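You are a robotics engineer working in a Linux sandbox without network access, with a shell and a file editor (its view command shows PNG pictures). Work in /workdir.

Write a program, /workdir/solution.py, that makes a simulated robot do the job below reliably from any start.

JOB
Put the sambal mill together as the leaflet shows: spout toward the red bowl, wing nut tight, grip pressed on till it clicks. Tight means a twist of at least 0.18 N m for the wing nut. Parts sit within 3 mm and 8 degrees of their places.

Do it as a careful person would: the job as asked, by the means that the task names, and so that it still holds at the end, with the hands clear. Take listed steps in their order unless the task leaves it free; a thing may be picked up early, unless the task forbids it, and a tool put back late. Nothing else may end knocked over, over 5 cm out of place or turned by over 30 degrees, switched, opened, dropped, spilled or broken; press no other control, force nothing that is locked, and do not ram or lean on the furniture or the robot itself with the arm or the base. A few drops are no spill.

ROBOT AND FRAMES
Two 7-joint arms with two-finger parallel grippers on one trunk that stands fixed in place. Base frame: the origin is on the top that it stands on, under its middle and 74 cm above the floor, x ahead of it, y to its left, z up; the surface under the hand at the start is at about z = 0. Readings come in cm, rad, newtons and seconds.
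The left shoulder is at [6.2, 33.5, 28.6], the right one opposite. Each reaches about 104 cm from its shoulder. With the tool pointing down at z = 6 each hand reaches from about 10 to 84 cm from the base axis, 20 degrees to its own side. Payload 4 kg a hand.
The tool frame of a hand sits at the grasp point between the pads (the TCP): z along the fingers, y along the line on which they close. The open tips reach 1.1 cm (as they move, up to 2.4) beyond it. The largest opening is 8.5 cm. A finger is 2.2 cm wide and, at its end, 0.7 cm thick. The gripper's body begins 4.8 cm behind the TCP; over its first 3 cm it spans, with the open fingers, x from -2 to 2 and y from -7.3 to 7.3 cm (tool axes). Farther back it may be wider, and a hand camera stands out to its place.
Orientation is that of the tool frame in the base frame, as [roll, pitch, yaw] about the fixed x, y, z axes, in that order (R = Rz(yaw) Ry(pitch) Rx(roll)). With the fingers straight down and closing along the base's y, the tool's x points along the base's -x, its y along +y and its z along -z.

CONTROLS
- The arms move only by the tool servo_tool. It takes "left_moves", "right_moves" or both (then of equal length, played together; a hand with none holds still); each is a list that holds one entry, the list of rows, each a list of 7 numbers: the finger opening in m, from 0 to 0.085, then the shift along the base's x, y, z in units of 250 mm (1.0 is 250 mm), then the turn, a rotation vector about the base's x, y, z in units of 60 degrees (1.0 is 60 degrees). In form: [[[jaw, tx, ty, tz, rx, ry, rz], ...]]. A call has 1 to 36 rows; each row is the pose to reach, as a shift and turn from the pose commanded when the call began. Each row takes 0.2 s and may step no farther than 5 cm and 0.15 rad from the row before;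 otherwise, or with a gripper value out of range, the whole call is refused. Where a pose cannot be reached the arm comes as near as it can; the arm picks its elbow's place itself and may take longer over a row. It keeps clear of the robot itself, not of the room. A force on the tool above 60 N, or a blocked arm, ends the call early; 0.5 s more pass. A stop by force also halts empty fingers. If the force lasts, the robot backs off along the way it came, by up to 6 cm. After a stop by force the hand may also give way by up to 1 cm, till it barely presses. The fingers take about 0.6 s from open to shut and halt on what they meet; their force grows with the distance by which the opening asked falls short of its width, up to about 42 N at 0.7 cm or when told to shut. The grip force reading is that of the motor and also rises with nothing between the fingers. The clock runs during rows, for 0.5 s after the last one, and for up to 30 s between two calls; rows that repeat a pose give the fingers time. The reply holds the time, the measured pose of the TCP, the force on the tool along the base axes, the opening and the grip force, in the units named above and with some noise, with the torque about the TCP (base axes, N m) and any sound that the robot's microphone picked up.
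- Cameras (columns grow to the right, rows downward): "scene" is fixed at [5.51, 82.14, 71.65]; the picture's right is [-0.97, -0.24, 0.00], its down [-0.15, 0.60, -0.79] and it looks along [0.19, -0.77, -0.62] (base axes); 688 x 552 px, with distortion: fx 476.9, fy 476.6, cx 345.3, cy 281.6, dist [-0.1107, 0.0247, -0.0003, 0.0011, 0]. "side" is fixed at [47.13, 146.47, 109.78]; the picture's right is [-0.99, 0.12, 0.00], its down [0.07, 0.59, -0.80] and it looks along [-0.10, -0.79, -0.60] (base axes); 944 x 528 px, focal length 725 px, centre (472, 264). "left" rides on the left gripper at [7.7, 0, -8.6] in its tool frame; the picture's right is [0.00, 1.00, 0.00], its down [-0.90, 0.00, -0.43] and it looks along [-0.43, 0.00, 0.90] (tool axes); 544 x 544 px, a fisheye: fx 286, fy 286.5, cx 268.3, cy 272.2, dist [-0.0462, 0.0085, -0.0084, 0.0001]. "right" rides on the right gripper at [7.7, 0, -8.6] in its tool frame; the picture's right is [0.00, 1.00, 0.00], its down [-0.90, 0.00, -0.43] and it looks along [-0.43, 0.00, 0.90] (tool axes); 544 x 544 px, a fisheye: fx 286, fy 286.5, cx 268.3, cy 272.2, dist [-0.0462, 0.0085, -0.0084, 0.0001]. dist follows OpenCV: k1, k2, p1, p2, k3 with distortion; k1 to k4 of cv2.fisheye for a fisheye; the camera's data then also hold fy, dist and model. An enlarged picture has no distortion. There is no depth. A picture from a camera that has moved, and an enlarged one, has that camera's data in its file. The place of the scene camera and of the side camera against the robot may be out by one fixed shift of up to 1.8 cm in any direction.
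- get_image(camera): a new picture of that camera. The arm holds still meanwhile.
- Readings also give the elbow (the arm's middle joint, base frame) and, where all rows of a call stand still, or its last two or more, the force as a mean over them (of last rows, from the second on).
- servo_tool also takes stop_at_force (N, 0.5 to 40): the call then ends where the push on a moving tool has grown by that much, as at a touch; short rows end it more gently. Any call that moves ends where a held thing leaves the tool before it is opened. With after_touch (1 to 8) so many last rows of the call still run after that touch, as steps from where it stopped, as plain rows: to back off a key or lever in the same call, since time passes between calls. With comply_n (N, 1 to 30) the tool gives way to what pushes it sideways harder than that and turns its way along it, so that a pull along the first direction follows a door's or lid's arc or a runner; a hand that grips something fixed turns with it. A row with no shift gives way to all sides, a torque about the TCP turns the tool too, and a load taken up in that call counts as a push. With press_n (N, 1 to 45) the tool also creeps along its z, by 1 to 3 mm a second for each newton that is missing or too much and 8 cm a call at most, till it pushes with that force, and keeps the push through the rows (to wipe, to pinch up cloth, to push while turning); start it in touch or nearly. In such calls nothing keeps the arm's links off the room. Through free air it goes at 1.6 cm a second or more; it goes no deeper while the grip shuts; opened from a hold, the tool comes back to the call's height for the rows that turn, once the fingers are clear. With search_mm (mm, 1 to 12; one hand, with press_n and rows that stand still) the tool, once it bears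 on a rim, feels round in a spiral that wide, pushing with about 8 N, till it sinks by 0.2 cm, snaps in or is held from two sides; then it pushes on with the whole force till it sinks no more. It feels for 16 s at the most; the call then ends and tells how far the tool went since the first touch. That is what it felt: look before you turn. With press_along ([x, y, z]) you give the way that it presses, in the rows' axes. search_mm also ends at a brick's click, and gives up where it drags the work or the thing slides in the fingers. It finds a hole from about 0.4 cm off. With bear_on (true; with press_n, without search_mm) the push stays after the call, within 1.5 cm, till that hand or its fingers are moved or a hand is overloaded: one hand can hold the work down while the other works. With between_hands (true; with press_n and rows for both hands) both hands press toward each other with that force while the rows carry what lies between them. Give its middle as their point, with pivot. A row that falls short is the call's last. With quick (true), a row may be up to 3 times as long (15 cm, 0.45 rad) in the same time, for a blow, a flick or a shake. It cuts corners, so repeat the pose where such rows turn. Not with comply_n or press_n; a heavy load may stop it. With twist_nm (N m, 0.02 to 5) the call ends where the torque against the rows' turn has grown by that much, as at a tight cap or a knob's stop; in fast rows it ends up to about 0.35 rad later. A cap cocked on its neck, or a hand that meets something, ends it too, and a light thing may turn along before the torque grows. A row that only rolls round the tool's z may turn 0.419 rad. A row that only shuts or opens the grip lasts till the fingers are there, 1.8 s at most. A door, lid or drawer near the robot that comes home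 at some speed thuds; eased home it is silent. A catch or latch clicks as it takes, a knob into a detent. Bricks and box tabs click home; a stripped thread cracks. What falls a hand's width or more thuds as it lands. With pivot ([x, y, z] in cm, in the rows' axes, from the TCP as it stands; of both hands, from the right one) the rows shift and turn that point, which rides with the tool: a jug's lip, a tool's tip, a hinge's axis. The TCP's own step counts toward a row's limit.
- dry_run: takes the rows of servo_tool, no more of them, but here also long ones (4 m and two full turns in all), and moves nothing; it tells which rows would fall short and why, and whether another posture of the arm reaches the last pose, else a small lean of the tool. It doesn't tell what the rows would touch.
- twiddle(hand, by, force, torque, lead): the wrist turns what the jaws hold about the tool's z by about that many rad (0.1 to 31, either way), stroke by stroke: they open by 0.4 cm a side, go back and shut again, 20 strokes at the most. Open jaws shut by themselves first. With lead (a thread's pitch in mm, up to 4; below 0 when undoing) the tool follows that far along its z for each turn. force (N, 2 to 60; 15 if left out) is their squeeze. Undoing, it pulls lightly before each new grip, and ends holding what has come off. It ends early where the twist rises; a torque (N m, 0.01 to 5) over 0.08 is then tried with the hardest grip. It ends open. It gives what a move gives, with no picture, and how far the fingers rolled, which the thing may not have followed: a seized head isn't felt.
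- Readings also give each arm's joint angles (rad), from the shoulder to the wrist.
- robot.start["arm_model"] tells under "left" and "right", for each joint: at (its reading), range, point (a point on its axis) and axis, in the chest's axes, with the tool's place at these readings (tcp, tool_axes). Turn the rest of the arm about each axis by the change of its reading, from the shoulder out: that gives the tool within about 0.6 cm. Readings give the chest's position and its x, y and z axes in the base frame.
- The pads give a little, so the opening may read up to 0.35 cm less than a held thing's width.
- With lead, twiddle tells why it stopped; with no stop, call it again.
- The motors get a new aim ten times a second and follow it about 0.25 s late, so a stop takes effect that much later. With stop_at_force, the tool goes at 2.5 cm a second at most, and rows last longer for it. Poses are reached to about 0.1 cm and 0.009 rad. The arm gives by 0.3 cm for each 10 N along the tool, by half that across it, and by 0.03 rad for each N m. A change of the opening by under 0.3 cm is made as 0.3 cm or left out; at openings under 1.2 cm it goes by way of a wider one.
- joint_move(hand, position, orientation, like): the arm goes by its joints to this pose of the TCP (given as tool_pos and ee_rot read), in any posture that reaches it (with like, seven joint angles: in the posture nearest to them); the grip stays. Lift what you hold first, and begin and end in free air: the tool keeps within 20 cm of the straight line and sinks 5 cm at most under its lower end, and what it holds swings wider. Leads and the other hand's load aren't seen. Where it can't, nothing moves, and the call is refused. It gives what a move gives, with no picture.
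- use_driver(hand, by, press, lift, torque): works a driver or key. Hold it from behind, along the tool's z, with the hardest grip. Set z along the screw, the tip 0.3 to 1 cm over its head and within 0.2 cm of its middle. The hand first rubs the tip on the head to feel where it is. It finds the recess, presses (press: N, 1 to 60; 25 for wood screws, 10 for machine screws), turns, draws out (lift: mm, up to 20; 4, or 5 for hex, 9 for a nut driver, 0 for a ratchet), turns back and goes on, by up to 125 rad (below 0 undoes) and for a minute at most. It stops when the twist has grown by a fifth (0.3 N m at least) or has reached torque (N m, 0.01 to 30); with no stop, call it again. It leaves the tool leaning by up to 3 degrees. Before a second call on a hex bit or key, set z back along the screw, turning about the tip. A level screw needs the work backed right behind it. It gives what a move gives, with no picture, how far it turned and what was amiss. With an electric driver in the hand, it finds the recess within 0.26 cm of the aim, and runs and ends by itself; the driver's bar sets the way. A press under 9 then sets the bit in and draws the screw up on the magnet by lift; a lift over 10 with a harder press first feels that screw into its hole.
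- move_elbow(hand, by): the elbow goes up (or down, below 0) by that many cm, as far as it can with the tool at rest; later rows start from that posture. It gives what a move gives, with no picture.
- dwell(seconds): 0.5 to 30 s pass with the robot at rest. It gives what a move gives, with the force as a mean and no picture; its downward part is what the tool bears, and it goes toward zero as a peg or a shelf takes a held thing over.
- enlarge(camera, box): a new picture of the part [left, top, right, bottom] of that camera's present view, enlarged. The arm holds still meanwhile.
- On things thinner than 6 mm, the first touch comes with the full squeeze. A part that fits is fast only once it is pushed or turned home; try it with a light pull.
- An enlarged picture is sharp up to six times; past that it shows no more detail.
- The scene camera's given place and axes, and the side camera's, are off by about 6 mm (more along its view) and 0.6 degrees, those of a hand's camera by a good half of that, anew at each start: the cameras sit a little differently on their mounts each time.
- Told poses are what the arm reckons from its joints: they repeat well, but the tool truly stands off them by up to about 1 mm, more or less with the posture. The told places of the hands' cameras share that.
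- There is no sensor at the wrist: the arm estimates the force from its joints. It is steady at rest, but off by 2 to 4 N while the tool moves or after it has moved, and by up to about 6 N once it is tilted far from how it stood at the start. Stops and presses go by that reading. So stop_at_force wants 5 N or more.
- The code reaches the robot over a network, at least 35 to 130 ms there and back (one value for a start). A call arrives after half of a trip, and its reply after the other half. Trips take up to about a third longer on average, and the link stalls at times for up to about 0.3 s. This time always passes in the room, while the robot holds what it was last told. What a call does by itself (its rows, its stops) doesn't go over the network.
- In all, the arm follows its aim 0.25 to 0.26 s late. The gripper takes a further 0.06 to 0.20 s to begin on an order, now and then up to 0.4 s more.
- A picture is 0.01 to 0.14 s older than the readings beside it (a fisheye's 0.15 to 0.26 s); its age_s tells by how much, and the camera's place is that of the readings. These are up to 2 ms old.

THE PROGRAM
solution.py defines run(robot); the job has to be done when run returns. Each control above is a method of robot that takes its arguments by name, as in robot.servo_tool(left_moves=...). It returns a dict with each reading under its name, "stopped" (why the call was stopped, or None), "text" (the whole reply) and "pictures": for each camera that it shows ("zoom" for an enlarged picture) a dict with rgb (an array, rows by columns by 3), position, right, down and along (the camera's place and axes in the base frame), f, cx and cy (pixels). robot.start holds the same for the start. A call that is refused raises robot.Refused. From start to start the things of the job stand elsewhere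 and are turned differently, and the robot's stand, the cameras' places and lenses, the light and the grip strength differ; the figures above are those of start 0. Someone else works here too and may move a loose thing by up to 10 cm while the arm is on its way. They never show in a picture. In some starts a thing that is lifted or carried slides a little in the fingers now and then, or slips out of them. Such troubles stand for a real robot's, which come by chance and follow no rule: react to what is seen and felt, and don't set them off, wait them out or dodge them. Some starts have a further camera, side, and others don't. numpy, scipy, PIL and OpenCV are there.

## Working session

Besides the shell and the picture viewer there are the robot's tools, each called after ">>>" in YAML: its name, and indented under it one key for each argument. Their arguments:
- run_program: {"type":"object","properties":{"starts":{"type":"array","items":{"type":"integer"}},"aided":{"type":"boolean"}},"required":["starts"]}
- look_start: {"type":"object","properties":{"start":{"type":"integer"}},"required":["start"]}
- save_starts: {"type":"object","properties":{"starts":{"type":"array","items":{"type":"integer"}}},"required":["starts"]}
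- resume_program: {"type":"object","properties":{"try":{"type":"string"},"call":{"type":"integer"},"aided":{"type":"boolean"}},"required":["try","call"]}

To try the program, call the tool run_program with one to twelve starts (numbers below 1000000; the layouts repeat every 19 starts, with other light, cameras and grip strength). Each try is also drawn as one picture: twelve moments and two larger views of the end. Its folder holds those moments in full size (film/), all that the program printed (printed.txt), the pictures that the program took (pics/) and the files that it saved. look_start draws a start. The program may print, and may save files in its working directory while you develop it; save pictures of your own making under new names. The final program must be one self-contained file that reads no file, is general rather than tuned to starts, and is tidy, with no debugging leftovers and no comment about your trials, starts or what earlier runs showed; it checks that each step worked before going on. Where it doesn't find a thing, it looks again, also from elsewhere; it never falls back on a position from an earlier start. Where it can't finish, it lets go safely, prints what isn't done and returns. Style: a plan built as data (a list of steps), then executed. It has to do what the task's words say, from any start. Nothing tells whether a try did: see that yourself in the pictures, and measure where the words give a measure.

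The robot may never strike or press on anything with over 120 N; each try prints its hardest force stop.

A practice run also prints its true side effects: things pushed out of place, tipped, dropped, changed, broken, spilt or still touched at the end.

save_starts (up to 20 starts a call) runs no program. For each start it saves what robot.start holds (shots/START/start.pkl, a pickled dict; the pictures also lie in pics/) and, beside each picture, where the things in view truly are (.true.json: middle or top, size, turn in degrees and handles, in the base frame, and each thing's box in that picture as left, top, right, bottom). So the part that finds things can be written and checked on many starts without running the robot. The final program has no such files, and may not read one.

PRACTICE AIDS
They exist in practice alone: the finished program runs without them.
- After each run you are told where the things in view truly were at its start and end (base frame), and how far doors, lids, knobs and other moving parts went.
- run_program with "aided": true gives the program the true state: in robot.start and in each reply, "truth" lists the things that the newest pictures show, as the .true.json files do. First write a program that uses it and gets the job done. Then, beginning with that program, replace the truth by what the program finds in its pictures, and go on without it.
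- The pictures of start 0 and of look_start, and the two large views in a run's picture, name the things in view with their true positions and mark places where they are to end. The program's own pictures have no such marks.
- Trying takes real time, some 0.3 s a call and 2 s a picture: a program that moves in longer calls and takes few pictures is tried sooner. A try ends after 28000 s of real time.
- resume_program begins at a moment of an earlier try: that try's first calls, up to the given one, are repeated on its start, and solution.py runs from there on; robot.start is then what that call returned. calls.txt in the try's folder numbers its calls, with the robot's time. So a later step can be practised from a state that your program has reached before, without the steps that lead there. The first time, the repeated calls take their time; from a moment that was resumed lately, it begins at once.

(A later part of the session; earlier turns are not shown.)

```bash
cd /workdir; cat src/50_views.py src/60_hand.py src/70_routes.py
```

```text
# ---------------------------------------------------------------- pictures

MOUNT = np.array([[0, -0.9026, -0.4305, 7.76], [1, 0, 0, 0], [0, -0.4305, 0.9026, -8.6], [0, 0, 0, 1]])


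class Lens:
    """A hand camera; fix is the correction to its told place, in its own axes."""

    def __init__(self, picture):
        self.data = {key: value for key, value in picture.items() if key != "rgb"}
        self.size = picture["rgb"].shape[1::-1]
        self.fix = np.eye(4)


def to_pixels(data, points):
    """Project points given in a camera's own axes."""
    x, y, z = np.moveaxis(points, -1, 0)
    if data.get("model") == "fisheye":
        off = np.maximum(np.hypot(x, y), 1e-9)
        angle = np.minimum(np.arctan2(off, z), 1.3)
        scale = angle * np.polyval(np.r_[data["dist"][::-1], 1], angle ** 2) / off
    else:
        scale = 1 / np.maximum(z, 1e-3)
    return np.stack([data["f"] * x * scale + data["cx"] - 0.5,
                     data.get("fy", data["f"]) * y * scale + data["cy"] - 0.5], -1)


def in_sight(eye, points, blockers):
    """Which points have none of the balls between them and the eye."""
    rays, centres = points - eye, blockers[:, :3] - eye
    nearest = unit(rays) @ centres.T
    depth = np.clip(nearest, 0, np.linalg.norm(rays, axis=1, keepdims=True) - 0.15)
    return ~np.any(np.sum(centres ** 2, axis=1) - 2 * depth * nearest + depth ** 2 < blockers[:, 3] ** 2, axis=1)


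class View:
    """One picture from a hand camera, with the balls that may stand in its way."""

    def __init__(self, picture, lens, opening, others=()):
        self.data, self.lens = picture, lens
        self.rgb = picture["rgb"].astype(np.float32)
        self.told = frame(picture["position"])
        self.told[:3, :3] = Rotation.from_matrix(
            np.array([picture["right"], picture["down"], picture["along"]]).T).as_matrix()
        self.tool = self.told @ inverse(MOUNT)
        own = np.vstack([finger_balls(opening), BODY_BALLS[:13]])
        self.blockers = np.vstack([carry(self.tool, own + (0, 0, 0, 0.06)), *others])
        self._slopes, self.plans = {}, {}

    @property
    def pose(self):
        return self.told @ self.lens.fix

    @property
    def eye(self):
        return self.pose[:3, 3]

    def project(self, points, fix=None):
        pose = self.pose if fix is None else self.pose @ fix
        return to_pixels(self.data, (points - pose[:3, 3]) @ pose[:3, :3])

    def pixel_size(self, point):
        """The length that one pixel covers at a point."""
        across = unit(np.cross(point - self.eye, self.pose[:3, 1]))
        return 0.1 / np.linalg.norm(self.project(point + 0.1 * across) - self.project(point))

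    def frames(self, pixels, border=3):
        inside = np.all((pixels > border) & (pixels < np.array(self.rgb.shape[1::-1]) - 1 - border), axis=-1)
        if self.data.get("model") == "fisheye":
            inside &= np.hypot(pixels[..., 0] - self.data["cx"], pixels[..., 1] - self.data["cy"]) < self.data["f"]
        return inside

    def shows(self, points):
        """Which points are in the picture and not behind the robot."""
        return self.frames(self.project(points)) & in_sight(self.eye, points, self.blockers)

    def slopes(self, blur):
        """Colour gradients along columns and rows, scaled to read as the height of a step."""
        blur = round(max(blur, 1.0) * 2) / 2
        if blur not in self._slopes:
            smooth = cv2.GaussianBlur(self.rgb, (0, 0), blur) * float(2.5 * np.hypot(blur, 1) / 8)
            self._slopes[blur] = cv2.Sobel(smooth, cv2.CV_32F, 1, 0), cv2.Sobel(smooth, cv2.CV_32F, 0, 1)
        return self._slopes[blur]


def sample(image, pixels):
    flat = pixels.reshape(-1, 2).astype(np.float32)
    pad = -len(flat) % 1024
    flat = np.vstack([flat, np.zeros((pad, 2), np.float32)]).reshape(-1, 1024, 2)
    values = cv2.remap(image, flat, None, cv2.INTER_LINEAR, borderMode=cv2.BORDER_REPLICATE)
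    values = values.reshape((-1,) + image.shape[2:])
    return values[:len(values) - pad].reshape(pixels.shape[:-1] + image.shape[2:])


# ---------------------------------------------------------------- fitting models to pictures

def visible_edges(shape, pose, view, step, screens=()):
    """The model's edge points that the view should show, and their normals in the picture."""
    eye = apply(inverse(pose), view.eye)
    points, directions = shape.edge_points(eye, step)
    keep = view.shows(apply(pose, points))
    points, directions = points[keep], directions[keep]
    keep = ~shape.hides(points, eye)
    for other, place in screens:
        home = inverse(place)
        keep &= ~other.hides(apply(home @ pose, points), apply(home, view.eye))
    points, directions = points[keep], directions[keep]
    tangents = view.project(apply(pose, points + 0.01 * directions)) - view.project(apply(pose, points))
    return points, unit(tangents)[:, ::-1] * (1, -1)


def edge_strength(view, pixels, normals, blur):
    """How clearly an edge runs through each pixel across the given normal, from 0 to 1."""
    across, down = (sample(image, pixels) for image in view.slopes(blur))
    facing = np.sum((across * normals[..., :1] + down * normals[..., 1:]) ** 2, axis=-1)
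    askew = np.sum((across * normals[..., 1:] - down * normals[..., :1]) ** 2, axis=-1)
    return facing / (facing + 6 * askew + 14.0 ** 2)


def search(shape, pose, views, reach, turns=(0.0,), steps=8, screens=(), plane=np.eye(3)):
    """Slide and turn the model in a plane (two axes and its normal); give the best pose and its mean edge strength."""
    ticks = np.linspace(-reach, reach, 2 * steps + 1)
    slides = np.array(grid(ticks, ticks, [0])) @ plane
    best = (0.0, pose)
    for turn in turns:
        turned = nudged(pose, np.r_[0, 0, 0, turn * plane[2]])
        total, count = np.zeros(len(slides)), 0
        for view in views:
            points, normals = visible_edges(shape, turned, view, max(0.25, reach / steps), screens)
            if len(points):
                points, normals = (column[::1 + len(column) // 160] for column in (points, normals))
                pixels = view.project(apply(turned, points) + slides[:, None])
                blur = 0.4 * reach / steps / view.pixel_size(pose[:3, 3])
                total += (edge_strength(view, pixels, normals, min(blur, 8)) * view.frames(pixels)).sum(axis=1)
                count += len(points)
        score = total.max() / max(count, 20)
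        if score > best[0]:
            best = (score, shifted(turned, slides[total.argmax()]))
    return best[1], best[0]


def edges_near(view, pixels, normals, reach):
    """For each point up to three edges along its normal: their offsets and weights."""
    offsets = np.arange(-reach - 1, reach + 2)
    tangents = normals[:, ::-1] * (1, -1)
    spots = (pixels[:, None, None] + normals[:, None, None] * offsets[:, None, None]
             + tangents[:, None, None] * np.array([-3, -1.5, 0, 1.5, 3])[:, None])
    across, down = (sample(image, spots).mean(axis=2) for image in view.slopes(1))
    height = np.linalg.norm(across * normals[:, None, :1] + down * normals[:, None, 1:], axis=-1)
    askew = np.linalg.norm(across * normals[:, None, 1:] - down * normals[:, None, :1], axis=-1)
    before, here, after = height[:, :-2], height[:, 1:-1], height[:, 2:]
    peak = (here >= before) & (here > after) & (here > 5) & (here > 2 * askew[:, 1:-1])
    place = offsets[1:-1] + 0.5 * (before - after) / np.minimum(before - 2 * here + after, -1e-6)
    order = np.argsort(-here * peak, axis=1)[:, :3]
    weight = peak * here ** 2 / (here ** 2 + 14.0 ** 2)
    return np.take_along_axis(place * peak, order, 1), np.take_along_axis(weight, order, 1)


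FLAT = (5, 5, 0, 0, 0, 0.5)


@dataclass
class Fit:
    pose: np.ndarray
    support: float        # the share of the model's visible edges that the pictures bear out
    spread: np.ndarray    # the doubt left in each of the six degrees of freedom
    fixes: list           # for each camera, how it has to be moved in its own axes


def refine(shape, pose, views, doubt=FLAT, slack=0.25, screens=(), camera_doubt=(0,) * 6, anchor=None):
    """Fit the pose to the edges in the views.

    doubt is how far the pose may be off in x, y, z and the three turns (0 holds it fixed), and camera_doubt
    the same for each camera. An anchor, one of the screens, is taken to be in place and shows the cameras' errors.
    """
    lenses = list(dict.fromkeys(view.lens for view in views))
    doubts = np.r_[doubt, np.tile(camera_doubt, len(lenses))]
    free = np.flatnonzero(doubts)
    state = np.zeros(len(doubts))

    def matches(view, body, width):
        """For each visible edge point: how its pixel moves with the state, and the edges near it."""
        first = 6 + 6 * lenses.index(view.lens)

        def place(state):
            return nudged(pose, state[:6]) if body is shape else anchor[1]

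        def project(points, state):
            return view.project(apply(place(state), points), nudged(np.eye(4), state[first:first + 6]))

        size = view.pixel_size(nudged(pose, state[:6])[:3, 3])
        hiding = [screen for screen in [*screens, (shape, nudged(pose, state[:6]))] if screen[0] is not body]
        points, normals = visible_edges(body, place(state), view, max(0.08, 7 * size), hiding)
        if len(points) < 5:
            return None
        pixels, spread = project(points, state), max(width / size / 2, 0.022 / size, 1.0)
        slopes = [np.sum((project(points, state + 1e-4 * np.eye(len(state))[k]) - pixels) * normals, 1) / 1e-4 for k in free]
        return (np.array(slopes).T, *edges_near(view, pixels, normals, int(2 * spread) + 2),
                np.full((len(points), 1), spread), np.full((len(points), 1), body is shape))

    for width in slack * np.array([1, 0.4, 0.15, 0]):
        rows = [matches(view, body, width) for view in views for body in [shape] + ([anchor[0]] if anchor else [])]
        if not any(row and row[-1].any() for row in rows):
            return Fit(pose, 0.0, np.array(doubt), [np.eye(4)] * len(lenses))
        slopes, offsets, weights, spread, own = (np.vstack(column) for column in zip(*filter(None, rows)))
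        step = np.zeros(len(free))
        for shrink in (1, 1, 0.8, 0.8, 0.6, 0.6):
            misses = offsets - (slopes @ step)[:, None]
            noise = np.maximum(spread * shrink, 0.9)
            belief = weights * np.exp(-0.5 * (misses / noise) ** 2)
            belief = belief / (belief.sum(axis=1, keepdims=True) + 0.15) / noise ** 2
            normal = slopes.T @ (slopes * belief.sum(axis=1, keepdims=True)) + np.diag(doubts[free] ** -2)
            step = np.linalg.solve(normal, slopes.T @ (belief * offsets).sum(axis=1) - state[free] / doubts[free] ** 2)
        state[free] += step
    left = np.zeros(len(state))
    left[free] = np.sqrt(np.diag(np.linalg.inv(normal)))
    borne_out = np.any((np.abs(misses) < 1.8 * spread) & (weights > 0.15), axis=1)
    return Fit(nudged(pose, state[:6]), float(borne_out[own[:, 0]].mean()), left[:6],
               [nudged(np.eye(4), step) for step in state[6:].reshape(-1, 6)])


# ---------------------------------------------------------------- moving a hand

class Hand:
    """One arm with its gripper and camera."""

    def __init__(self, robot, side, readings):
        self.robot, self.side, self.readings = robot, side, readings
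        self.arm = Arm(robot.start, side)
        self.lens = Lens(robot.start["pictures"][side])
        self.jaw = OPEN
        self.aim = self.pose[:3, 3]
        self.stopped = None
        self.sounds = []
        self.other = None
        self.part = None          # what the fingers hold
        self.held = None          # its pose in the tool frame
        self.span = 0.0           # its width between the fingers

    def read(self, name):
        return np.array(self.readings[f"{self.side}_{name}"], float)

    @property
    def pose(self):
        roll, pitch, yaw = self.read("ee_rot")
        return frame(self.read("tool_pos"), yaw, pitch, roll)

    @property
    def joints(self):
        return self.read("joint angles")

    @property
    def width(self):
        return float(self.read("width"))

    @property
    def carried(self):
        """The balls that ride on the tool."""
        load = [carry(self.held, self.part.balls())] if self.part else []
        return np.vstack([hand_balls(self.width)] + load)

    @property
    def load(self):
        """The pose of the held part."""
        return self.pose @ self.held

    @property
    def gripping(self):
        return self.part is not None and max(self.span - 0.5, 0.08) < self.width < self.span + 0.5

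    def check_grip(self):
        if not self.gripping:
            raise Trouble(f"the {self.part.name} is not properly in the fingers")

    def call(self, control, **arguments):
        try:
            reply = getattr(self.robot, control)(**arguments)
        except self.robot.Refused as refusal:
            raise Trouble(f"the {self.side} arm refused: {refusal}") from None
        self.readings.update(reply)
        self.stopped = reply["stopped"]
        self.sounds += re.findall(r"heard: (.*)", reply["text"])
        return reply

    def play(self, steps, **options):
        """Run rows, each a shift (cm) and a turn (rad) from where the call begins."""
        rows = [[self.jaw / 100, *map(float, np.r_[step[:3] / 25, step[3:] / (60 * DEG)])] for step in steps]
        self.call("servo_tool", **{f"{self.side}_moves": [rows]}, **options)
        self.note_aim(None if "press_n" in options else self.aim + steps[-1][:3])

    def note_aim(self, aim):
        """Keep track of the commanded place; after a stop or a press it is where the tool stands."""
        here = self.pose[:3, 3]
        self.aim = here if aim is None or self.stopped or np.linalg.norm(aim - here) > 0.25 else aim

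    def shift(self, step, pace=3.0, **options):
        """Go straight by a shift and turn, at pace cm a row; tell whether the whole way was gone."""
        step = np.r_[step, np.zeros(6 - len(step))]
        count = int(np.ceil(max(np.linalg.norm(step[:3]) / pace, np.linalg.norm(step[3:]) / 0.12, 1)))
        for done in range(0, count, 36):
            self.play(np.arange(1, min(36, count - done) + 1)[:, None] * step / count, **options)
            if self.stopped:
                return False
        return True

    def go(self, goal, pace=3.0, **options):
        """Go straight to a pose, and make up once for a miss."""
        for _ in range(2):
            step = np.r_[goal[:3, 3] - self.aim, difference(self.pose, goal)[3:]]
            arrived = self.shift(step, pace, **options)
            miss = np.linalg.norm(goal[:3, 3] - self.pose[:3, 3])
            if miss < 0.14 or not arrived:
                break
            self.aim = self.pose[:3, 3]
        if miss > 0.4 or not arrived:
            raise Trouble(f"the {self.side} hand did not get to its place ({self.stopped or 'it fell short'})")

    def set_jaw(self, opening):
        self.jaw = float(np.clip(opening, 0, OPEN))
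        self.play(np.zeros((2, 6)))

    def swing(self, joints):
        """Go by the joints to a posture."""
        tool = self.arm.posture(joints)[2]
        self.call("joint_move", hand=self.side, position=[float(v) for v in tool[:3, 3]],
                  orientation=[float(v) for v in Rotation.from_matrix(tool[:3, :3]).as_euler("xyz")],
                  like=[float(v) for v in joints])
        self.note_aim(tool[:3, 3])

    def look(self, points=None):
        """The camera's whole view, or an enlarged one round the given points."""
        if points is None:
            picture = self.robot.get_image(camera=self.side)["pictures"][self.side]
        else:
            camera = self.pose @ MOUNT @ self.lens.fix
            pixels = to_pixels(self.lens.data, apply(inverse(camera), points))
            size = np.array(self.lens.size)
            half = np.clip(np.ptp(pixels, axis=0).max() / 2 + 4, size.min() / 12, size.min() / 2)
            middle = np.clip((pixels.min(axis=0) + pixels.max(axis=0)) / 2, half, size - half)
            window = [int(v) for v in np.r_[middle - half, middle + half]]
            picture = self.robot.enlarge(camera=self.side, box=window)["pictures"]["zoom"]
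        return self.view(picture)

    def view(self, picture):
        return View(picture, self.lens, self.width, [self.blockers])

    @property
    def blockers(self):
        """The parts of the robot, other than this gripper, that may stand before its camera."""
        return np.vstack([self.other.arm.balls(self.other.joints, self.other.width),
                          self.arm.balls(self.joints, self.width)[:16], TRUNK_BALLS])


# ---------------------------------------------------------------- routes through free air

JOINT_WEIGHTS = np.array([1, 1.5, 1, 1, 0.5, 0.5, 0.25])
DICE = np.random.default_rng(0)


def leg_is_free(arm, start, goal, carried, obstacles):
    """Whether a straight joint move keeps its distance, and stays as near the direct line as the robot demands."""
    joints = along(start, goal, 3 + int(np.abs((goal - start) * (1, 1, 1, 1, 0.6, 0.6, 0.3)).max() / 0.03))
    path = arm.posture(joints)[2][:, :3, 3]
    if rod_distance(path, path[0], path[-1]).max() > 17 or path[:, 2].min() < path[[0, -1], 2].min() - 4:
        return False
    room = arm.clearance(joints, carried, obstacles)
    near_ends = np.min([room[k] + 0.3 * np.linalg.norm(path - path[k], axis=1) for k in (0, -1)], axis=0)
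    return np.all(room > np.maximum(min(2.8, room[0], room[-1]), np.minimum(near_ends, 0.8)) - 0.3)


def find_route(arm, start, goal, carried, obstacles, extra=0, refused=()):
    """Postures to pass through, the goal last, with straight joint moves between them; none if there is no way.

    So many extra postures are drawn at random, and the refused moves are left out.
    """
    stops = [start, goal]
    for joints in (start, goal):
        tool = arm.posture(joints)[2]
        outward = unit((tool[:3, 3] - arm.shoulder) * (1, 1, 0))
        stops += [arm.joints(shifted(tool, out * outward + rise * UP))
                  for rise in (0, 7, 15, 25, 35) for out in (0, 9, -10, -20)]
    for share in (0, 0.25, 0.5, 0.75, 1):
        between = start + share * (goal - start)
        for lift, bend in ((0.1, 1.3), (0.1, 1.7), (0.4, 1.0), (0.4, 1.5), (-0.15, 1.6), (-0.35, 1.7), (-0.2, 2.1)):
            stops.append(np.array([between[0], lift, 0, bend, 0, min(np.pi - lift - bend, 1.9), between[6]]))
    drawn = np.array(stops)[DICE.integers(len(stops), size=extra)] + DICE.normal(0, 0.15, (extra, 7)) / JOINT_WEIGHTS
    stops = np.vstack([stops, drawn])
    room, tools = arm.clearance(stops, carried, obstacles), arm.posture(stops)[2]
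    upright = tools[:, 2, 2] < max(tools[:2, 2, 2].max(), -0.5) + 0.1
    usable = (np.arange(len(stops)) < 2) | (room > 1.5) & (arm.slack(stops) > 0.03) & upright
    stops = stops[usable]
    cost = 0.3 + np.linalg.norm((stops[:, None] - stops) * JOINT_WEIGHTS, axis=-1) ** (2 if extra else 1)
    for move in refused:
        cost[np.ix_(*(np.abs(stops - end).max(axis=1) < 0.05 for end in move))] = np.inf
    checked = set()
    while len(checked) < 200 + 2 * extra:
        lengths, previous = csgraph.dijkstra(cost, indices=0, return_predecessors=True)
        if not np.isfinite(lengths[1]):
            break
        path = [1]
        while path[0] != 0:
            path.insert(0, previous[path[0]])
        for a, b in zip(path, path[1:]):
            if (a, b) not in checked:
                checked.add((a, b))
                if not leg_is_free(arm, stops[a], stops[b], carried, obstacles):
                    cost[a, b] = np.inf
                    break
        else:
            return [*stops[path[1:-1]], goal]
    return []


def rate_moves(arm, tools, carried, close, others):
    """Judge straight moves, each a row of tool poses: give the first joints and a merit, above 0 if it can be done.

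    The hand may come close to some obstacles; it should keep away from the others.
    """
    best, merit = np.zeros((len(tools), 7)), np.zeros(len(tools))
    for swivel in (0, 0.3, -0.3, 0.65, -0.65):
        joints = arm.joints(tools, swivel)
        miss = np.linalg.norm(arm.posture(joints)[2][..., :3, 3] - tools[..., :3, 3], axis=-1).max(axis=1)
        jump = np.abs(np.diff(joints, axis=1, prepend=joints[:, :1])).max(axis=(1, 2))
        slack = arm.slack(joints).min(axis=1)
        worth = np.flatnonzero((miss < 0.05) & (jump < 1.0) & (slack > 0.07) & (merit < 2.6 - abs(swivel)))
        if not len(worth):
            continue
        touch, room = (arm.clearance(joints[worth], carried, group).min(axis=1) for group in (close, others))
        score = 1 + np.minimum(room / 2.5, 1) + np.minimum(slack[worth] / 0.35, 1) - abs(swivel)
        better = (touch > 0.05) & (room > 0.3) & (score > merit[worth])
        best[worth[better]], merit[worth[better]] = joints[worth[better], 0], score[better]
    return best, merit


def viewpoints(target, azimuths, elevations, distances, aims=(0, 15, -15)):
    """Tool poses from which the camera looks at the target, off its axis by one of the aims."""
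    poses = []
    for azimuth, elevation, distance, aim in itertools.product(azimuths, elevations, distances, aims):
        tool = pointing_down((0, 0, 0), azimuth, (64.5 - elevation + aim) * DEG)
        eye = target + distance * frame(yaw=azimuth, pitch=-elevation * DEG)[:3, 0]
        poses.append(shifted(tool, eye - (tool @ MOUNT)[:3, 3]))
    return np.array(poses)
```

```bash
cd /workdir; cat src/75_survey.py src/80_cell.py src/85_moves.py
```

```text
# ---------------------------------------------------------------- finding things on the table

CELL = 0.5
FLOOR_PLAN = np.stack(np.meshgrid(np.arange(-45, 85, CELL), np.arange(-80, 90, CELL), 0.0, indexing="ij"), -1)[:, :, 0]
NEAR_ROBOT = np.linalg.norm(FLOOR_PLAN - (15, 0, 0), axis=-1) < 42
LOW = 0.7     # a height at which all parts have some body


def lay_out(view, height, table):
    """Lay the view over the floor plan at some height: give the pixels, where it shows them, and their tints."""
    if height not in view.plans:
        points = FLOOR_PLAN + height * UP
        pixels = view.project(points).astype(np.float32)
        shown = view.frames(pixels) & (np.linalg.norm(points - view.eye, axis=-1) < 2.2 * (view.eye[2] - height))
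        shown[shown] = in_sight(view.eye, points[shown], view.blockers)
        logs = np.log(cv2.GaussianBlur(view.rgb, (0, 0), 1.2) + 6)
        tints = sample(logs[..., ::2] - logs[..., 1:2], pixels)
        if np.any(shown & table):
            tints -= np.median(tints[shown & table], axis=0)
        view.plans[height] = pixels, shown, tints
    return view.plans[height]


def silhouettes(view, places):
    """A mask of the picture that covers the things at these places."""
    mask = np.zeros(view.rgb.shape[:2], np.uint8)
    for thing, pose in places.items():
        for solid in thing.shape.solids + thing.shape.plain:
            points = apply(pose, solid.edges(apply(inverse(pose), view.eye), 1.5)[:, 0])
            cv2.fillConvexPoly(mask, cv2.convexHull(view.project(points).astype(np.int32)), 255)
    return cv2.dilate(mask, np.ones((7, 7), np.uint8))


def colour_votes(views, colour, height, table, places):
    """For each point of the floor plan: how many views show the colour there, and how many show anything unknown."""
    votes = np.zeros((2,) + table.shape, int)
    low, high = np.transpose(colour)
    for view in views:
        pixels, shown, tints = lay_out(view, height, table)
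        shown = shown & (sample(silhouettes(view, places), pixels) == 0)
        votes += [shown & np.all((tints > low) & (tints < high), axis=-1), shown]
    return votes


def patches(views, thing, table, places):
    """The points of each patch on the table that has the thing's colour and is not too small for it."""
    hits, seen = colour_votes(views, thing.colour, TUB_HEIGHT if thing in TUBS else LOW, table, places)
    labels, count = ndimage.label(ndimage.binary_dilation(table & (hits > 0.55 * seen)))
    found = sorted((FLOOR_PLAN[labels == k + 1] for k in range(count)), key=len, reverse=True)
    least = max(2.0, 0.3 * np.prod(np.ptp(thing.outline(), axis=0)[:2]) if thing.bulk else 60)
    return [patch for patch in found if len(patch) * CELL ** 2 > least][:8]


def best_views(views, point, count=3):
    """The sharpest of the views that show the point."""
    showing = [view for view in views if view.shows(point[None])[0]]
    return sorted(showing, key=lambda view: view.pixel_size(point))[:count]


def match(thing, spot, reach, views, tips, screens):
    """The pose near the spot, tipped in one of the given ways, in which the thing's edges show best; and how well."""
    found = []
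    for tip in tips:
        rest = thing.resting(*tip)
        turns = thing.turns(2 * np.pi) if tip in ((0, 0), (180, 0)) and thing.period < np.pi else AROUND
        found += [search(thing.shape, frame(spot, turn) @ rest, views, reach, screens=screens) for turn in turns]
    pose = max(found, key=lambda one: one[1])[0]
    pose = refine(thing.shape, pose, views, (1, 1, 0, 0, 0, 0.2), max(0.4, reach / 4), screens).pose
    return search(thing.shape, pose, views, 0.05, steps=1, screens=screens)


def locate(thing, views, table, places, tips=((0, 0),)):
    """The likeliest pose of a thing among those at the known places, and the strength of its edges there."""
    found = [(None, 0.0)]
    for patch in patches(views, thing, table, places):
        spot, extent = patch.mean(axis=0), np.ptp(patch, axis=0).max()
        some = best_views(views, spot + (TUB_HEIGHT if thing in TUBS else LOW) * UP)
        screens = [(other.shape, pose) for other, pose in places.items() if np.linalg.norm(pose[:3, 3] - spot) < 25]
        found.append(match(thing, spot, np.clip(0.3 * extent, 1.5, 7), some, tips, screens))
    return max(found, key=lambda one: one[1])


def densest(share, size):
    """The middle of the square of that size that is filled best, and how well it is."""
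    filled = cv2.GaussianBlur(cv2.blur(share.astype(np.float32), (int(size / CELL) | 1,) * 2), (0, 0), 2)
    return FLOOR_PLAN[np.unravel_index(filled.argmax(), filled.shape)], filled.max()


def find_mill(views):
    """The poses of the mill and of the bowl beside it, or None."""
    (green, seen), (red, _) = (colour_votes(views, thing.colour, LOW, NEAR_ROBOT, {}) for thing in (MILL, BOWL))
    mill, green = densest(green / np.maximum(seen, 1), 12)
    bowl, red = densest(red / np.maximum(seen, 1) * (np.linalg.norm(FLOOR_PLAN - mill, axis=-1) < 24), 8)
    if min(green, red) < 0.4:
        return None
    guess = frame(mill, np.arctan2(*(bowl - mill)[1::-1]) - np.pi / 2)
    guess = search(MILL.shape, guess, views, 3.0, np.arange(-30, 31, 5) * DEG)[0]
    return refine(MILL.shape, guess, views, slack=0.8).pose, frame(bowl)


def find_leaflet(views, mill):
    """The leaflet stands somewhere behind the mill and faces it."""
    found = [search(LEAFLET.shape, mill @ frame((20, y, 0)), views, 8, np.arange(-24, 25, 3) * DEG, 10)
             for y in (-16, 0, 16)]
    return refine(LEAFLET.shape, max(found, key=lambda one: one[1])[0], views, slack=1.2).pose


def table_round(mill, margin=0.0):
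    """Which points of the floor plan are on the table that the mill is bolted to, and so far from its edge."""
    return box(mill, (-37, -62, -99), (45, 62, 99))(FLOOR_PLAN) < -margin


def room_round(mill, leaflet):
    """The walls behind and beside the table, and the leaflet on its stand."""
    sheet = leaflet @ frame(pitch=29.5 * DEG)
    return [wall(apply(mill, (45, 0, 0)), -mill[:3, 0]), wall(apply(mill, (0, -79, 0)), mill[:3, 1]),
            box(sheet, (-0.3, -21.5, -2), (4, 21.5, 31)), box(leaflet, (10, -21.5, 0), (20, 21.5, 18))]


# ---------------------------------------------------------------- the two hands and what they know

TABLE = wall(np.zeros(3), UP)
LENS_DOUBT = (0.3, 0.3, 0.3, 0.006, 0.006, 0.006)


class Cell:
    """The robot's hands, and where everything round them is."""

    def __init__(self, robot):
        self.robot = robot
        readings = dict(robot.start)
        self.hands = [Hand(robot, side, readings) for side in ("left", "right")]
        self.hands[0].other, self.hands[1].other = self.hands[::-1]
        self.fixtures = list(TRUNK)
        self.places = {}
        self.mounted = [MILL]
        self.last_seen = {}
        self.failed = []          # (hand, joints) from which a pick came to nothing

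    def on_post(self, place):
        """Whether a part at this place is on the spindle or the crank's pin."""
        posts = [self.places[MILL][:3, 3]] + ([apply(self.places[CRANK], CRANK_PIN)] if CRANK in self.mounted else [])
        return bool(place[2, 3] > 4 and any(np.linalg.norm(place[:2, 3] - post[:2]) < 3 for post in posts))

    def lose(self, part, place=None):
        self.last_seen[part] = self.places.pop(part, place)
        self.mounted = [thing for thing in self.mounted if thing is not part]

    def find(self, part):
        pass

    def obstacles(self, things):
        return [obstacle for thing in things if thing in self.places for obstacle in thing.obstacles(self.places[thing])]

    def surroundings(self, without=()):
        return self.fixtures + self.obstacles(thing for thing in self.places if thing not in without)

    def screens(self, thing):
        """The shapes that may hide the thing's edges."""
        found = [(other.shape, pose) for other, pose in self.places.items() if other is not thing
                 and (thing not in self.places or np.linalg.norm(pose[:2, 3] - self.places[thing][:2, 3]) < 16)]
        return found + [(hand.part.shape, hand.load) for hand in self.hands if hand.part not in (None, thing)]

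    def travel(self, hand, joints):
        """Take a hand through free air to a posture."""
        if np.abs(joints - hand.joints).max() < 0.01:
            return
        obstacles = [TABLE] + self.surroundings() + hand.other.arm.obstacles(hand.other.joints)
        refused = []
        for attempt, extra in enumerate((0, 120, 120, 300) + (120, 300) * 4):
            if attempt > 3 + len(refused):
                break
            for posture in find_route(hand.arm, hand.joints, joints, hand.carried, obstacles, extra, refused):
                try:
                    hand.swing(posture)
                except Trouble:
                    refused.append((hand.joints, posture))
                    break
                if hand.stopped:
                    raise Trouble(f"the {hand.side} arm was stopped: {hand.stopped}")
                if posture is joints:
                    return
        raise NoWay(f"the {hand.side} arm has no free way")

    def park(self, hand):
        """Take a hand high up and to its own side."""
        side = np.sign(hand.arm.shoulder[1])
        tools = np.array([[frame(hand.arm.shoulder, side * turn * DEG) @ pointing_down((out, 0, 14), 0)]
                          for turn in (25, 0, 50, 75, -15, 100) for out in (32, 24)])
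        joints, merit = rate_moves(hand.arm, tools, hand.carried, [TABLE], [padded(o, 4) for o in self.surroundings()])
        if not merit.any():
            raise Trouble(f"the {hand.side} arm has no room to wait in")
        self.travel(hand, joints[np.argmax((merit > 0) * (merit + 3 - np.arange(len(merit)) * 0.15))])

    def make_room(self, hand):
        """Get the other hand out of this one's way."""
        try:
            self.park(hand.other)
        except NoWay:
            self.park(hand)
            self.park(hand.other)

    def take_view(self, hand, tools, merits, avoid=()):
        """Go to the best of some viewpoints that can be reached."""
        obstacles = self.surroundings() + hand.other.arm.obstacles(hand.other.joints) + list(avoid)
        order = np.argsort(-merits)
        for first in range(0, len(order), 60):
            some = order[first:first + 60]
            joints, merit = rate_moves(hand.arm, tools[some, None], hand.carried, [padded(TABLE, 4)],
                                       [padded(obstacle, 2) for obstacle in obstacles])
            effort = np.linalg.norm((joints - hand.joints) * JOINT_WEIGHTS, axis=1)
            for k in np.argsort(0.3 * effort - merit - merits[some] - 10 * (merit > 0))[:4]:
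                if merit[k] > 0:
                    try:
                        self.travel(hand, joints[k])
                    except NoWay:
                        continue
                    hand.call("dwell", seconds=0.5)
                    return
        raise Trouble(f"the {hand.side} camera finds no place to look from")

    def calibrate(self, hand):
        """Find where the camera truly sits on the hand, from three views of the mill; give the whole views."""
        mill, close, wide = self.places[MILL], [], []
        towards = np.arctan2(*(mill[1::-1, 3] - hand.arm.shoulder[1::-1]))
        for turn, elevation in ((-100, 50), (0, 75), (100, 50)):
            turns = np.array([0, 15, -15, 30, -30, 50, -50])
            tools = viewpoints(apply(mill, (0, 0, 9)), towards + (turn + turns) * DEG,
                               (elevation, elevation + 12), (27, 34), [0])
            self.take_view(hand, tools, -0.1 * np.arange(len(tools)))
            close.append(hand.look(apply(mill, MILL.outline())))
            wide.append(hand.look())
        mill = search(MILL.shape, mill, close, 2.0, np.arange(-6, 7, 3) * DEG)[0]
        for slack in (1.2, 0.6, 0.3):
            fit = refine(MILL.shape, mill, close, slack=slack, camera_doubt=LENS_DOUBT)
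            mill, hand.lens.fix = fit.pose, hand.lens.fix @ fit.fixes[0]
        if fit.support < 0.55:
            hand.lens.fix = np.eye(4)
            raise Trouble("the mill base does not look as it should")
        self.places[MILL] = mill
        return wide

    def explore(self, wanted):
        """Look from a new place at as many of the wanted floor points as may be."""
        spots = wanted[::1 + len(wanted) // 300]
        crowd = np.sum(np.linalg.norm(spots[:, None] - spots, axis=-1) < 15, axis=1)
        target = spots[np.linalg.norm(spots - spots[crowd.argmax()], axis=1) < 15].mean(axis=0)
        tools = viewpoints(target, AROUND[::2], (85, 65), (42, 52), [0])
        for hand in sorted(self.hands, key=lambda hand: np.linalg.norm(hand.arm.shoulder - target)):
            self.make_room(hand)
            fixed = np.vstack([hand.blockers[:-len(TRUNK_BALLS) - 9], TRUNK_BALLS])
            merits = []
            for camera in tools @ MOUNT:
                rays = unit(spots - camera[:3, 3]) @ camera[:3, :3]
                merits.append(np.sum((rays[:, 2] > 0.75) & (rays[:, 1] < 0.1) & in_sight(camera[:3, 3], spots, fixed)))
            try:
                self.take_view(hand, tools, 5 * np.array(merits) / max(max(merits), 1))
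            except Trouble:
                continue
            return hand.look()
        return None


# ---------------------------------------------------------------- picking parts up and putting them down

BACK_OFF = 9.0
SPARE, LOOSE = 1.5, 0.8       # how much wider than the part the jaws open, to take it and to leave it
TOUCH = 7.0                   # the force that counts as meeting something


@dataclass
class Transfer:
    """A way to take a part from where it is to a goal."""
    hand: Hand
    hold: Hold
    start: np.ndarray     # the joints just short of the part


def backed(tools, distance):
    return tools @ frame((0, 0, -distance))


def rate_puts(cell, hand, part, hold, goals, rise, onto, swing=0.0):
    """Judge coming down on each goal from rise above, turning by swing there, and backing off."""
    tools = goals @ hold.tool
    path = [shifted(tools, rise * UP), shifted(tools, rise / 2 * UP), tools, backed(tools, BACK_OFF)]
    path += [goals @ frame(yaw=turn) @ hold.tool for turn in np.linspace(0, swing, 1 + int(np.ceil(abs(swing) / 0.7)))[1:]]
    return rate_moves(hand.arm, np.stack(path, 1), hand_balls(hold.width + LOOSE), [TABLE] + cell.obstacles(onto),
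                      cell.surroundings([part] + onto) + [hand.other.arm.column])


def plan_transfer(cell, part, choices, goals, rise, onto, swing=0.0):
    """The best hand and hold to take the part to one of the goals, or None."""
    place = cell.places[part]
    under = [PEG_BOARD] * (part in (SPACER, WASHER)) + cell.mounted * cell.on_post(place)
    best = (0.0, None)
    for hand, width in itertools.product(cell.hands, sorted({hold.width for hold in choices})):
        some = [hold for hold in choices if hold.width == width]
        tools = place @ np.array([hold.tool for hold in some])
        picks = np.stack([backed(tools, BACK_OFF), backed(tools, BACK_OFF / 2), tools, shifted(tools, BACK_OFF * UP)], 1)
        starts, merit = rate_moves(hand.arm, picks, hand_balls(width + SPARE), [TABLE] + cell.obstacles(under),
                                   cell.surroundings([part] + under) + [hand.other.arm.column])
        shunned = sum(np.exp(-np.sum((starts - joints) ** 2, axis=1)) for other, joints in cell.failed if other is hand)
        merit = (merit > 0) * (merit + 6 - np.array([hold.cost for hold in some]) - 1.5 * np.minimum(shunned, 2))
        for k in np.argsort(-merit):
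            if merit[k] <= 0 or merit[k] + 3 <= best[0] + 0.15:
                break
            end = rate_puts(cell, hand, part, some[k], goals, rise, onto, swing)[1].max(initial=0)
            if end > 0 and merit[k] + end > best[0]:
                best = (merit[k] + end, Transfer(hand, some[k], starts[k]))
    return best[1]


def sight(cell, hand, part):
    """Measure where a loose part stands, and make sure that it is still there."""
    place, screens = cell.places[part], cell.screens(part)
    view = hand.look(np.vstack([apply(shifted(place, by), part.outline()) for by in ((1, 1, 0), (-1, -1, 0))]))
    fit = refine(part.shape, place, [view], (1, 1, 0.03, 0, 0, 0.2 * bool(part.period)), 0.6, screens)
    if fit.support < 0.5:
        cell.lose(part)
        raise Trouble(f"the {part.name} is no longer where it was")
    cell.places[part] = shifted(fit.pose, (place[2, 3] - fit.pose[2, 3]) * UP)


def grasp(cell, part, transfer):
    """Close in on the part, looking again on the way, and shut the fingers on it."""
    hand, hold = transfer.hand, transfer.hold
    cell.make_room(hand)
    hand.set_jaw(hold.width + SPARE)
    cell.failed.append((hand, transfer.start))
    cell.travel(hand, transfer.start)
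    hand.call("dwell", seconds=0.5)
    for back in (5.5, 2.5, 0.0):
        sight(cell, hand, part)
        hand.go(backed(cell.places[part] @ hold.tool, back), 0.4, stop_at_force=TOUCH + 2)
    sight(cell, hand, part)
    hand.set_jaw(hold.width - 1.0)
    hand.part, hand.held, hand.span = part, inverse(hand.pose) @ cell.places.pop(part), hold.width
    hand.check_grip()
    return hand


def pick_up(cell, part, transfer):
    lift(cell, grasp(cell, part, transfer))
    cell.failed.clear()
    return transfer.hand


def lift(cell, hand):
    """Raise the held part off the table, or off the post that it is on."""
    threaded = cell.on_post(hand.load)
    rise = SPINDLE_TOP + 3 - hand.load[2, 3] if threaded else BACK_OFF
    if threaded:
        done = hand.shift(max(rise, 0) * UP, 0.4, stop_at_force=20)
    else:
        done = hand.shift(2.0 * UP, 0.5) and hand.shift((rise - 2.0) * UP, 2.0)
    hand.check_grip()
    if not done:
        raise Trouble(f"the {hand.part.name} did not come up: {hand.stopped}")


def lower(hand, height, pace=0.2):
    """Lower the held part to a height or until it meets something; give the height that it has then."""
    hand.shift((height - hand.load[2, 3]) * UP, pace, stop_at_force=TOUCH)
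    hand.check_grip()
    return hand.load[2, 3]


def let_go(cell, hand, place):
    """Open the fingers and back away from the part, which stays at place."""
    part, hand.part = hand.part, None
    cell.places[part] = place
    hand.set_jaw(hand.span + LOOSE)
    back_away(hand)


def back_away(hand):
    hand.shift(-BACK_OFF * hand.pose[:3, 2], 1.5)


def hover(cell, hand, goals, rise, onto, swing=0.0):
    """Carry the held part to rise above the best of the goals; give that goal."""
    joints, merit = rate_puts(cell, hand, hand.part, Hold(inverse(hand.held), hand.span, 0), goals, rise, onto, swing)
    if not merit.any():
        raise Trouble(f"the {hand.part.name} cannot be put there as it is held")
    cell.travel(hand, joints[merit.argmax()])
    hand.check_grip()
    return goals[merit.argmax()]


def free_spots(cell, part, near):
    """Upright poses for the part on clear and easily reached places of the table, the nearest first."""
    spots = FLOOR_PLAN[::8, ::8].reshape(-1, 3)
    reach = np.array([np.linalg.norm(spots[:, :2] - hand.arm.shoulder[:2], axis=1) for hand in cell.hands])
    x, y, _ = apply(inverse(cell.places[MILL]), spots).T
    spots = spots[(reach.min(axis=0) > 14) & np.any((reach > 31) & (reach < 58), axis=0)
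                  & (x > TABLE_TOP[0][0] + 12) & (np.abs(y) < TABLE_TOP[1][1] - 12)]
    room = np.min([obstacle(spots + z * UP) for obstacle in cell.surroundings([part]) for z in (1, 8)], axis=0)
    middle = part.outline().mean(axis=0) * (1, 1, 0)
    room = room - np.linalg.norm((part.outline() - middle)[:, :2], axis=1).max()
    order = np.argsort(np.linalg.norm(spots - near, axis=1) - 8 * np.minimum(room, 8))
    return np.reshape([frame(spots[k], yaw) @ frame(-middle) for k in order[room[order] > 2][:6] for yaw in AROUND[::2]],
                      (-1, 4, 4))


def set_down(cell, hand, goals):
    """Put the held part on the table, at one of the goals."""
    goal = hover(cell, hand, goals, 5.0, [])
    lower(hand, 1.5, 0.5)
    if lower(hand, -0.15, 0.15) > 1.0:
        raise Trouble(f"the {hand.part.name} met something above the table")
    let_go(cell, hand, goal)


def put_aside(cell, hand):
    cell.make_room(hand)
    set_down(cell, hand, free_spots(cell, hand.part, hand.load[:3, 3]))


def take(cell, part, goals, rise, swing=0.0):
    """Get the part into a hand so that it can be put at one of the goals, by way of the table if need be."""
    for hand in cell.hands:
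        if hand.part is part:
            if rate_puts(cell, hand, part, Hold(inverse(hand.held), hand.span, 0), goals, rise, cell.mounted, swing)[1].any():
                return hand
            put_aside(cell, hand)
    for _ in range(3):
        cell.find(part)
        transfer = plan_transfer(cell, part, part.holds, goals, rise, cell.mounted, swing)
        if transfer:
            return pick_up(cell, part, transfer)
        spots = free_spots(cell, part, cell.places[part][:3, 3])
        transfer = plan_transfer(cell, part, [*part.holds, *part.spare_holds], spots, 5.0, [])
        if not transfer:
            break
        set_down(cell, pick_up(cell, part, transfer), spots)
    raise Trouble(f"neither hand can get at the {part.name}")
```

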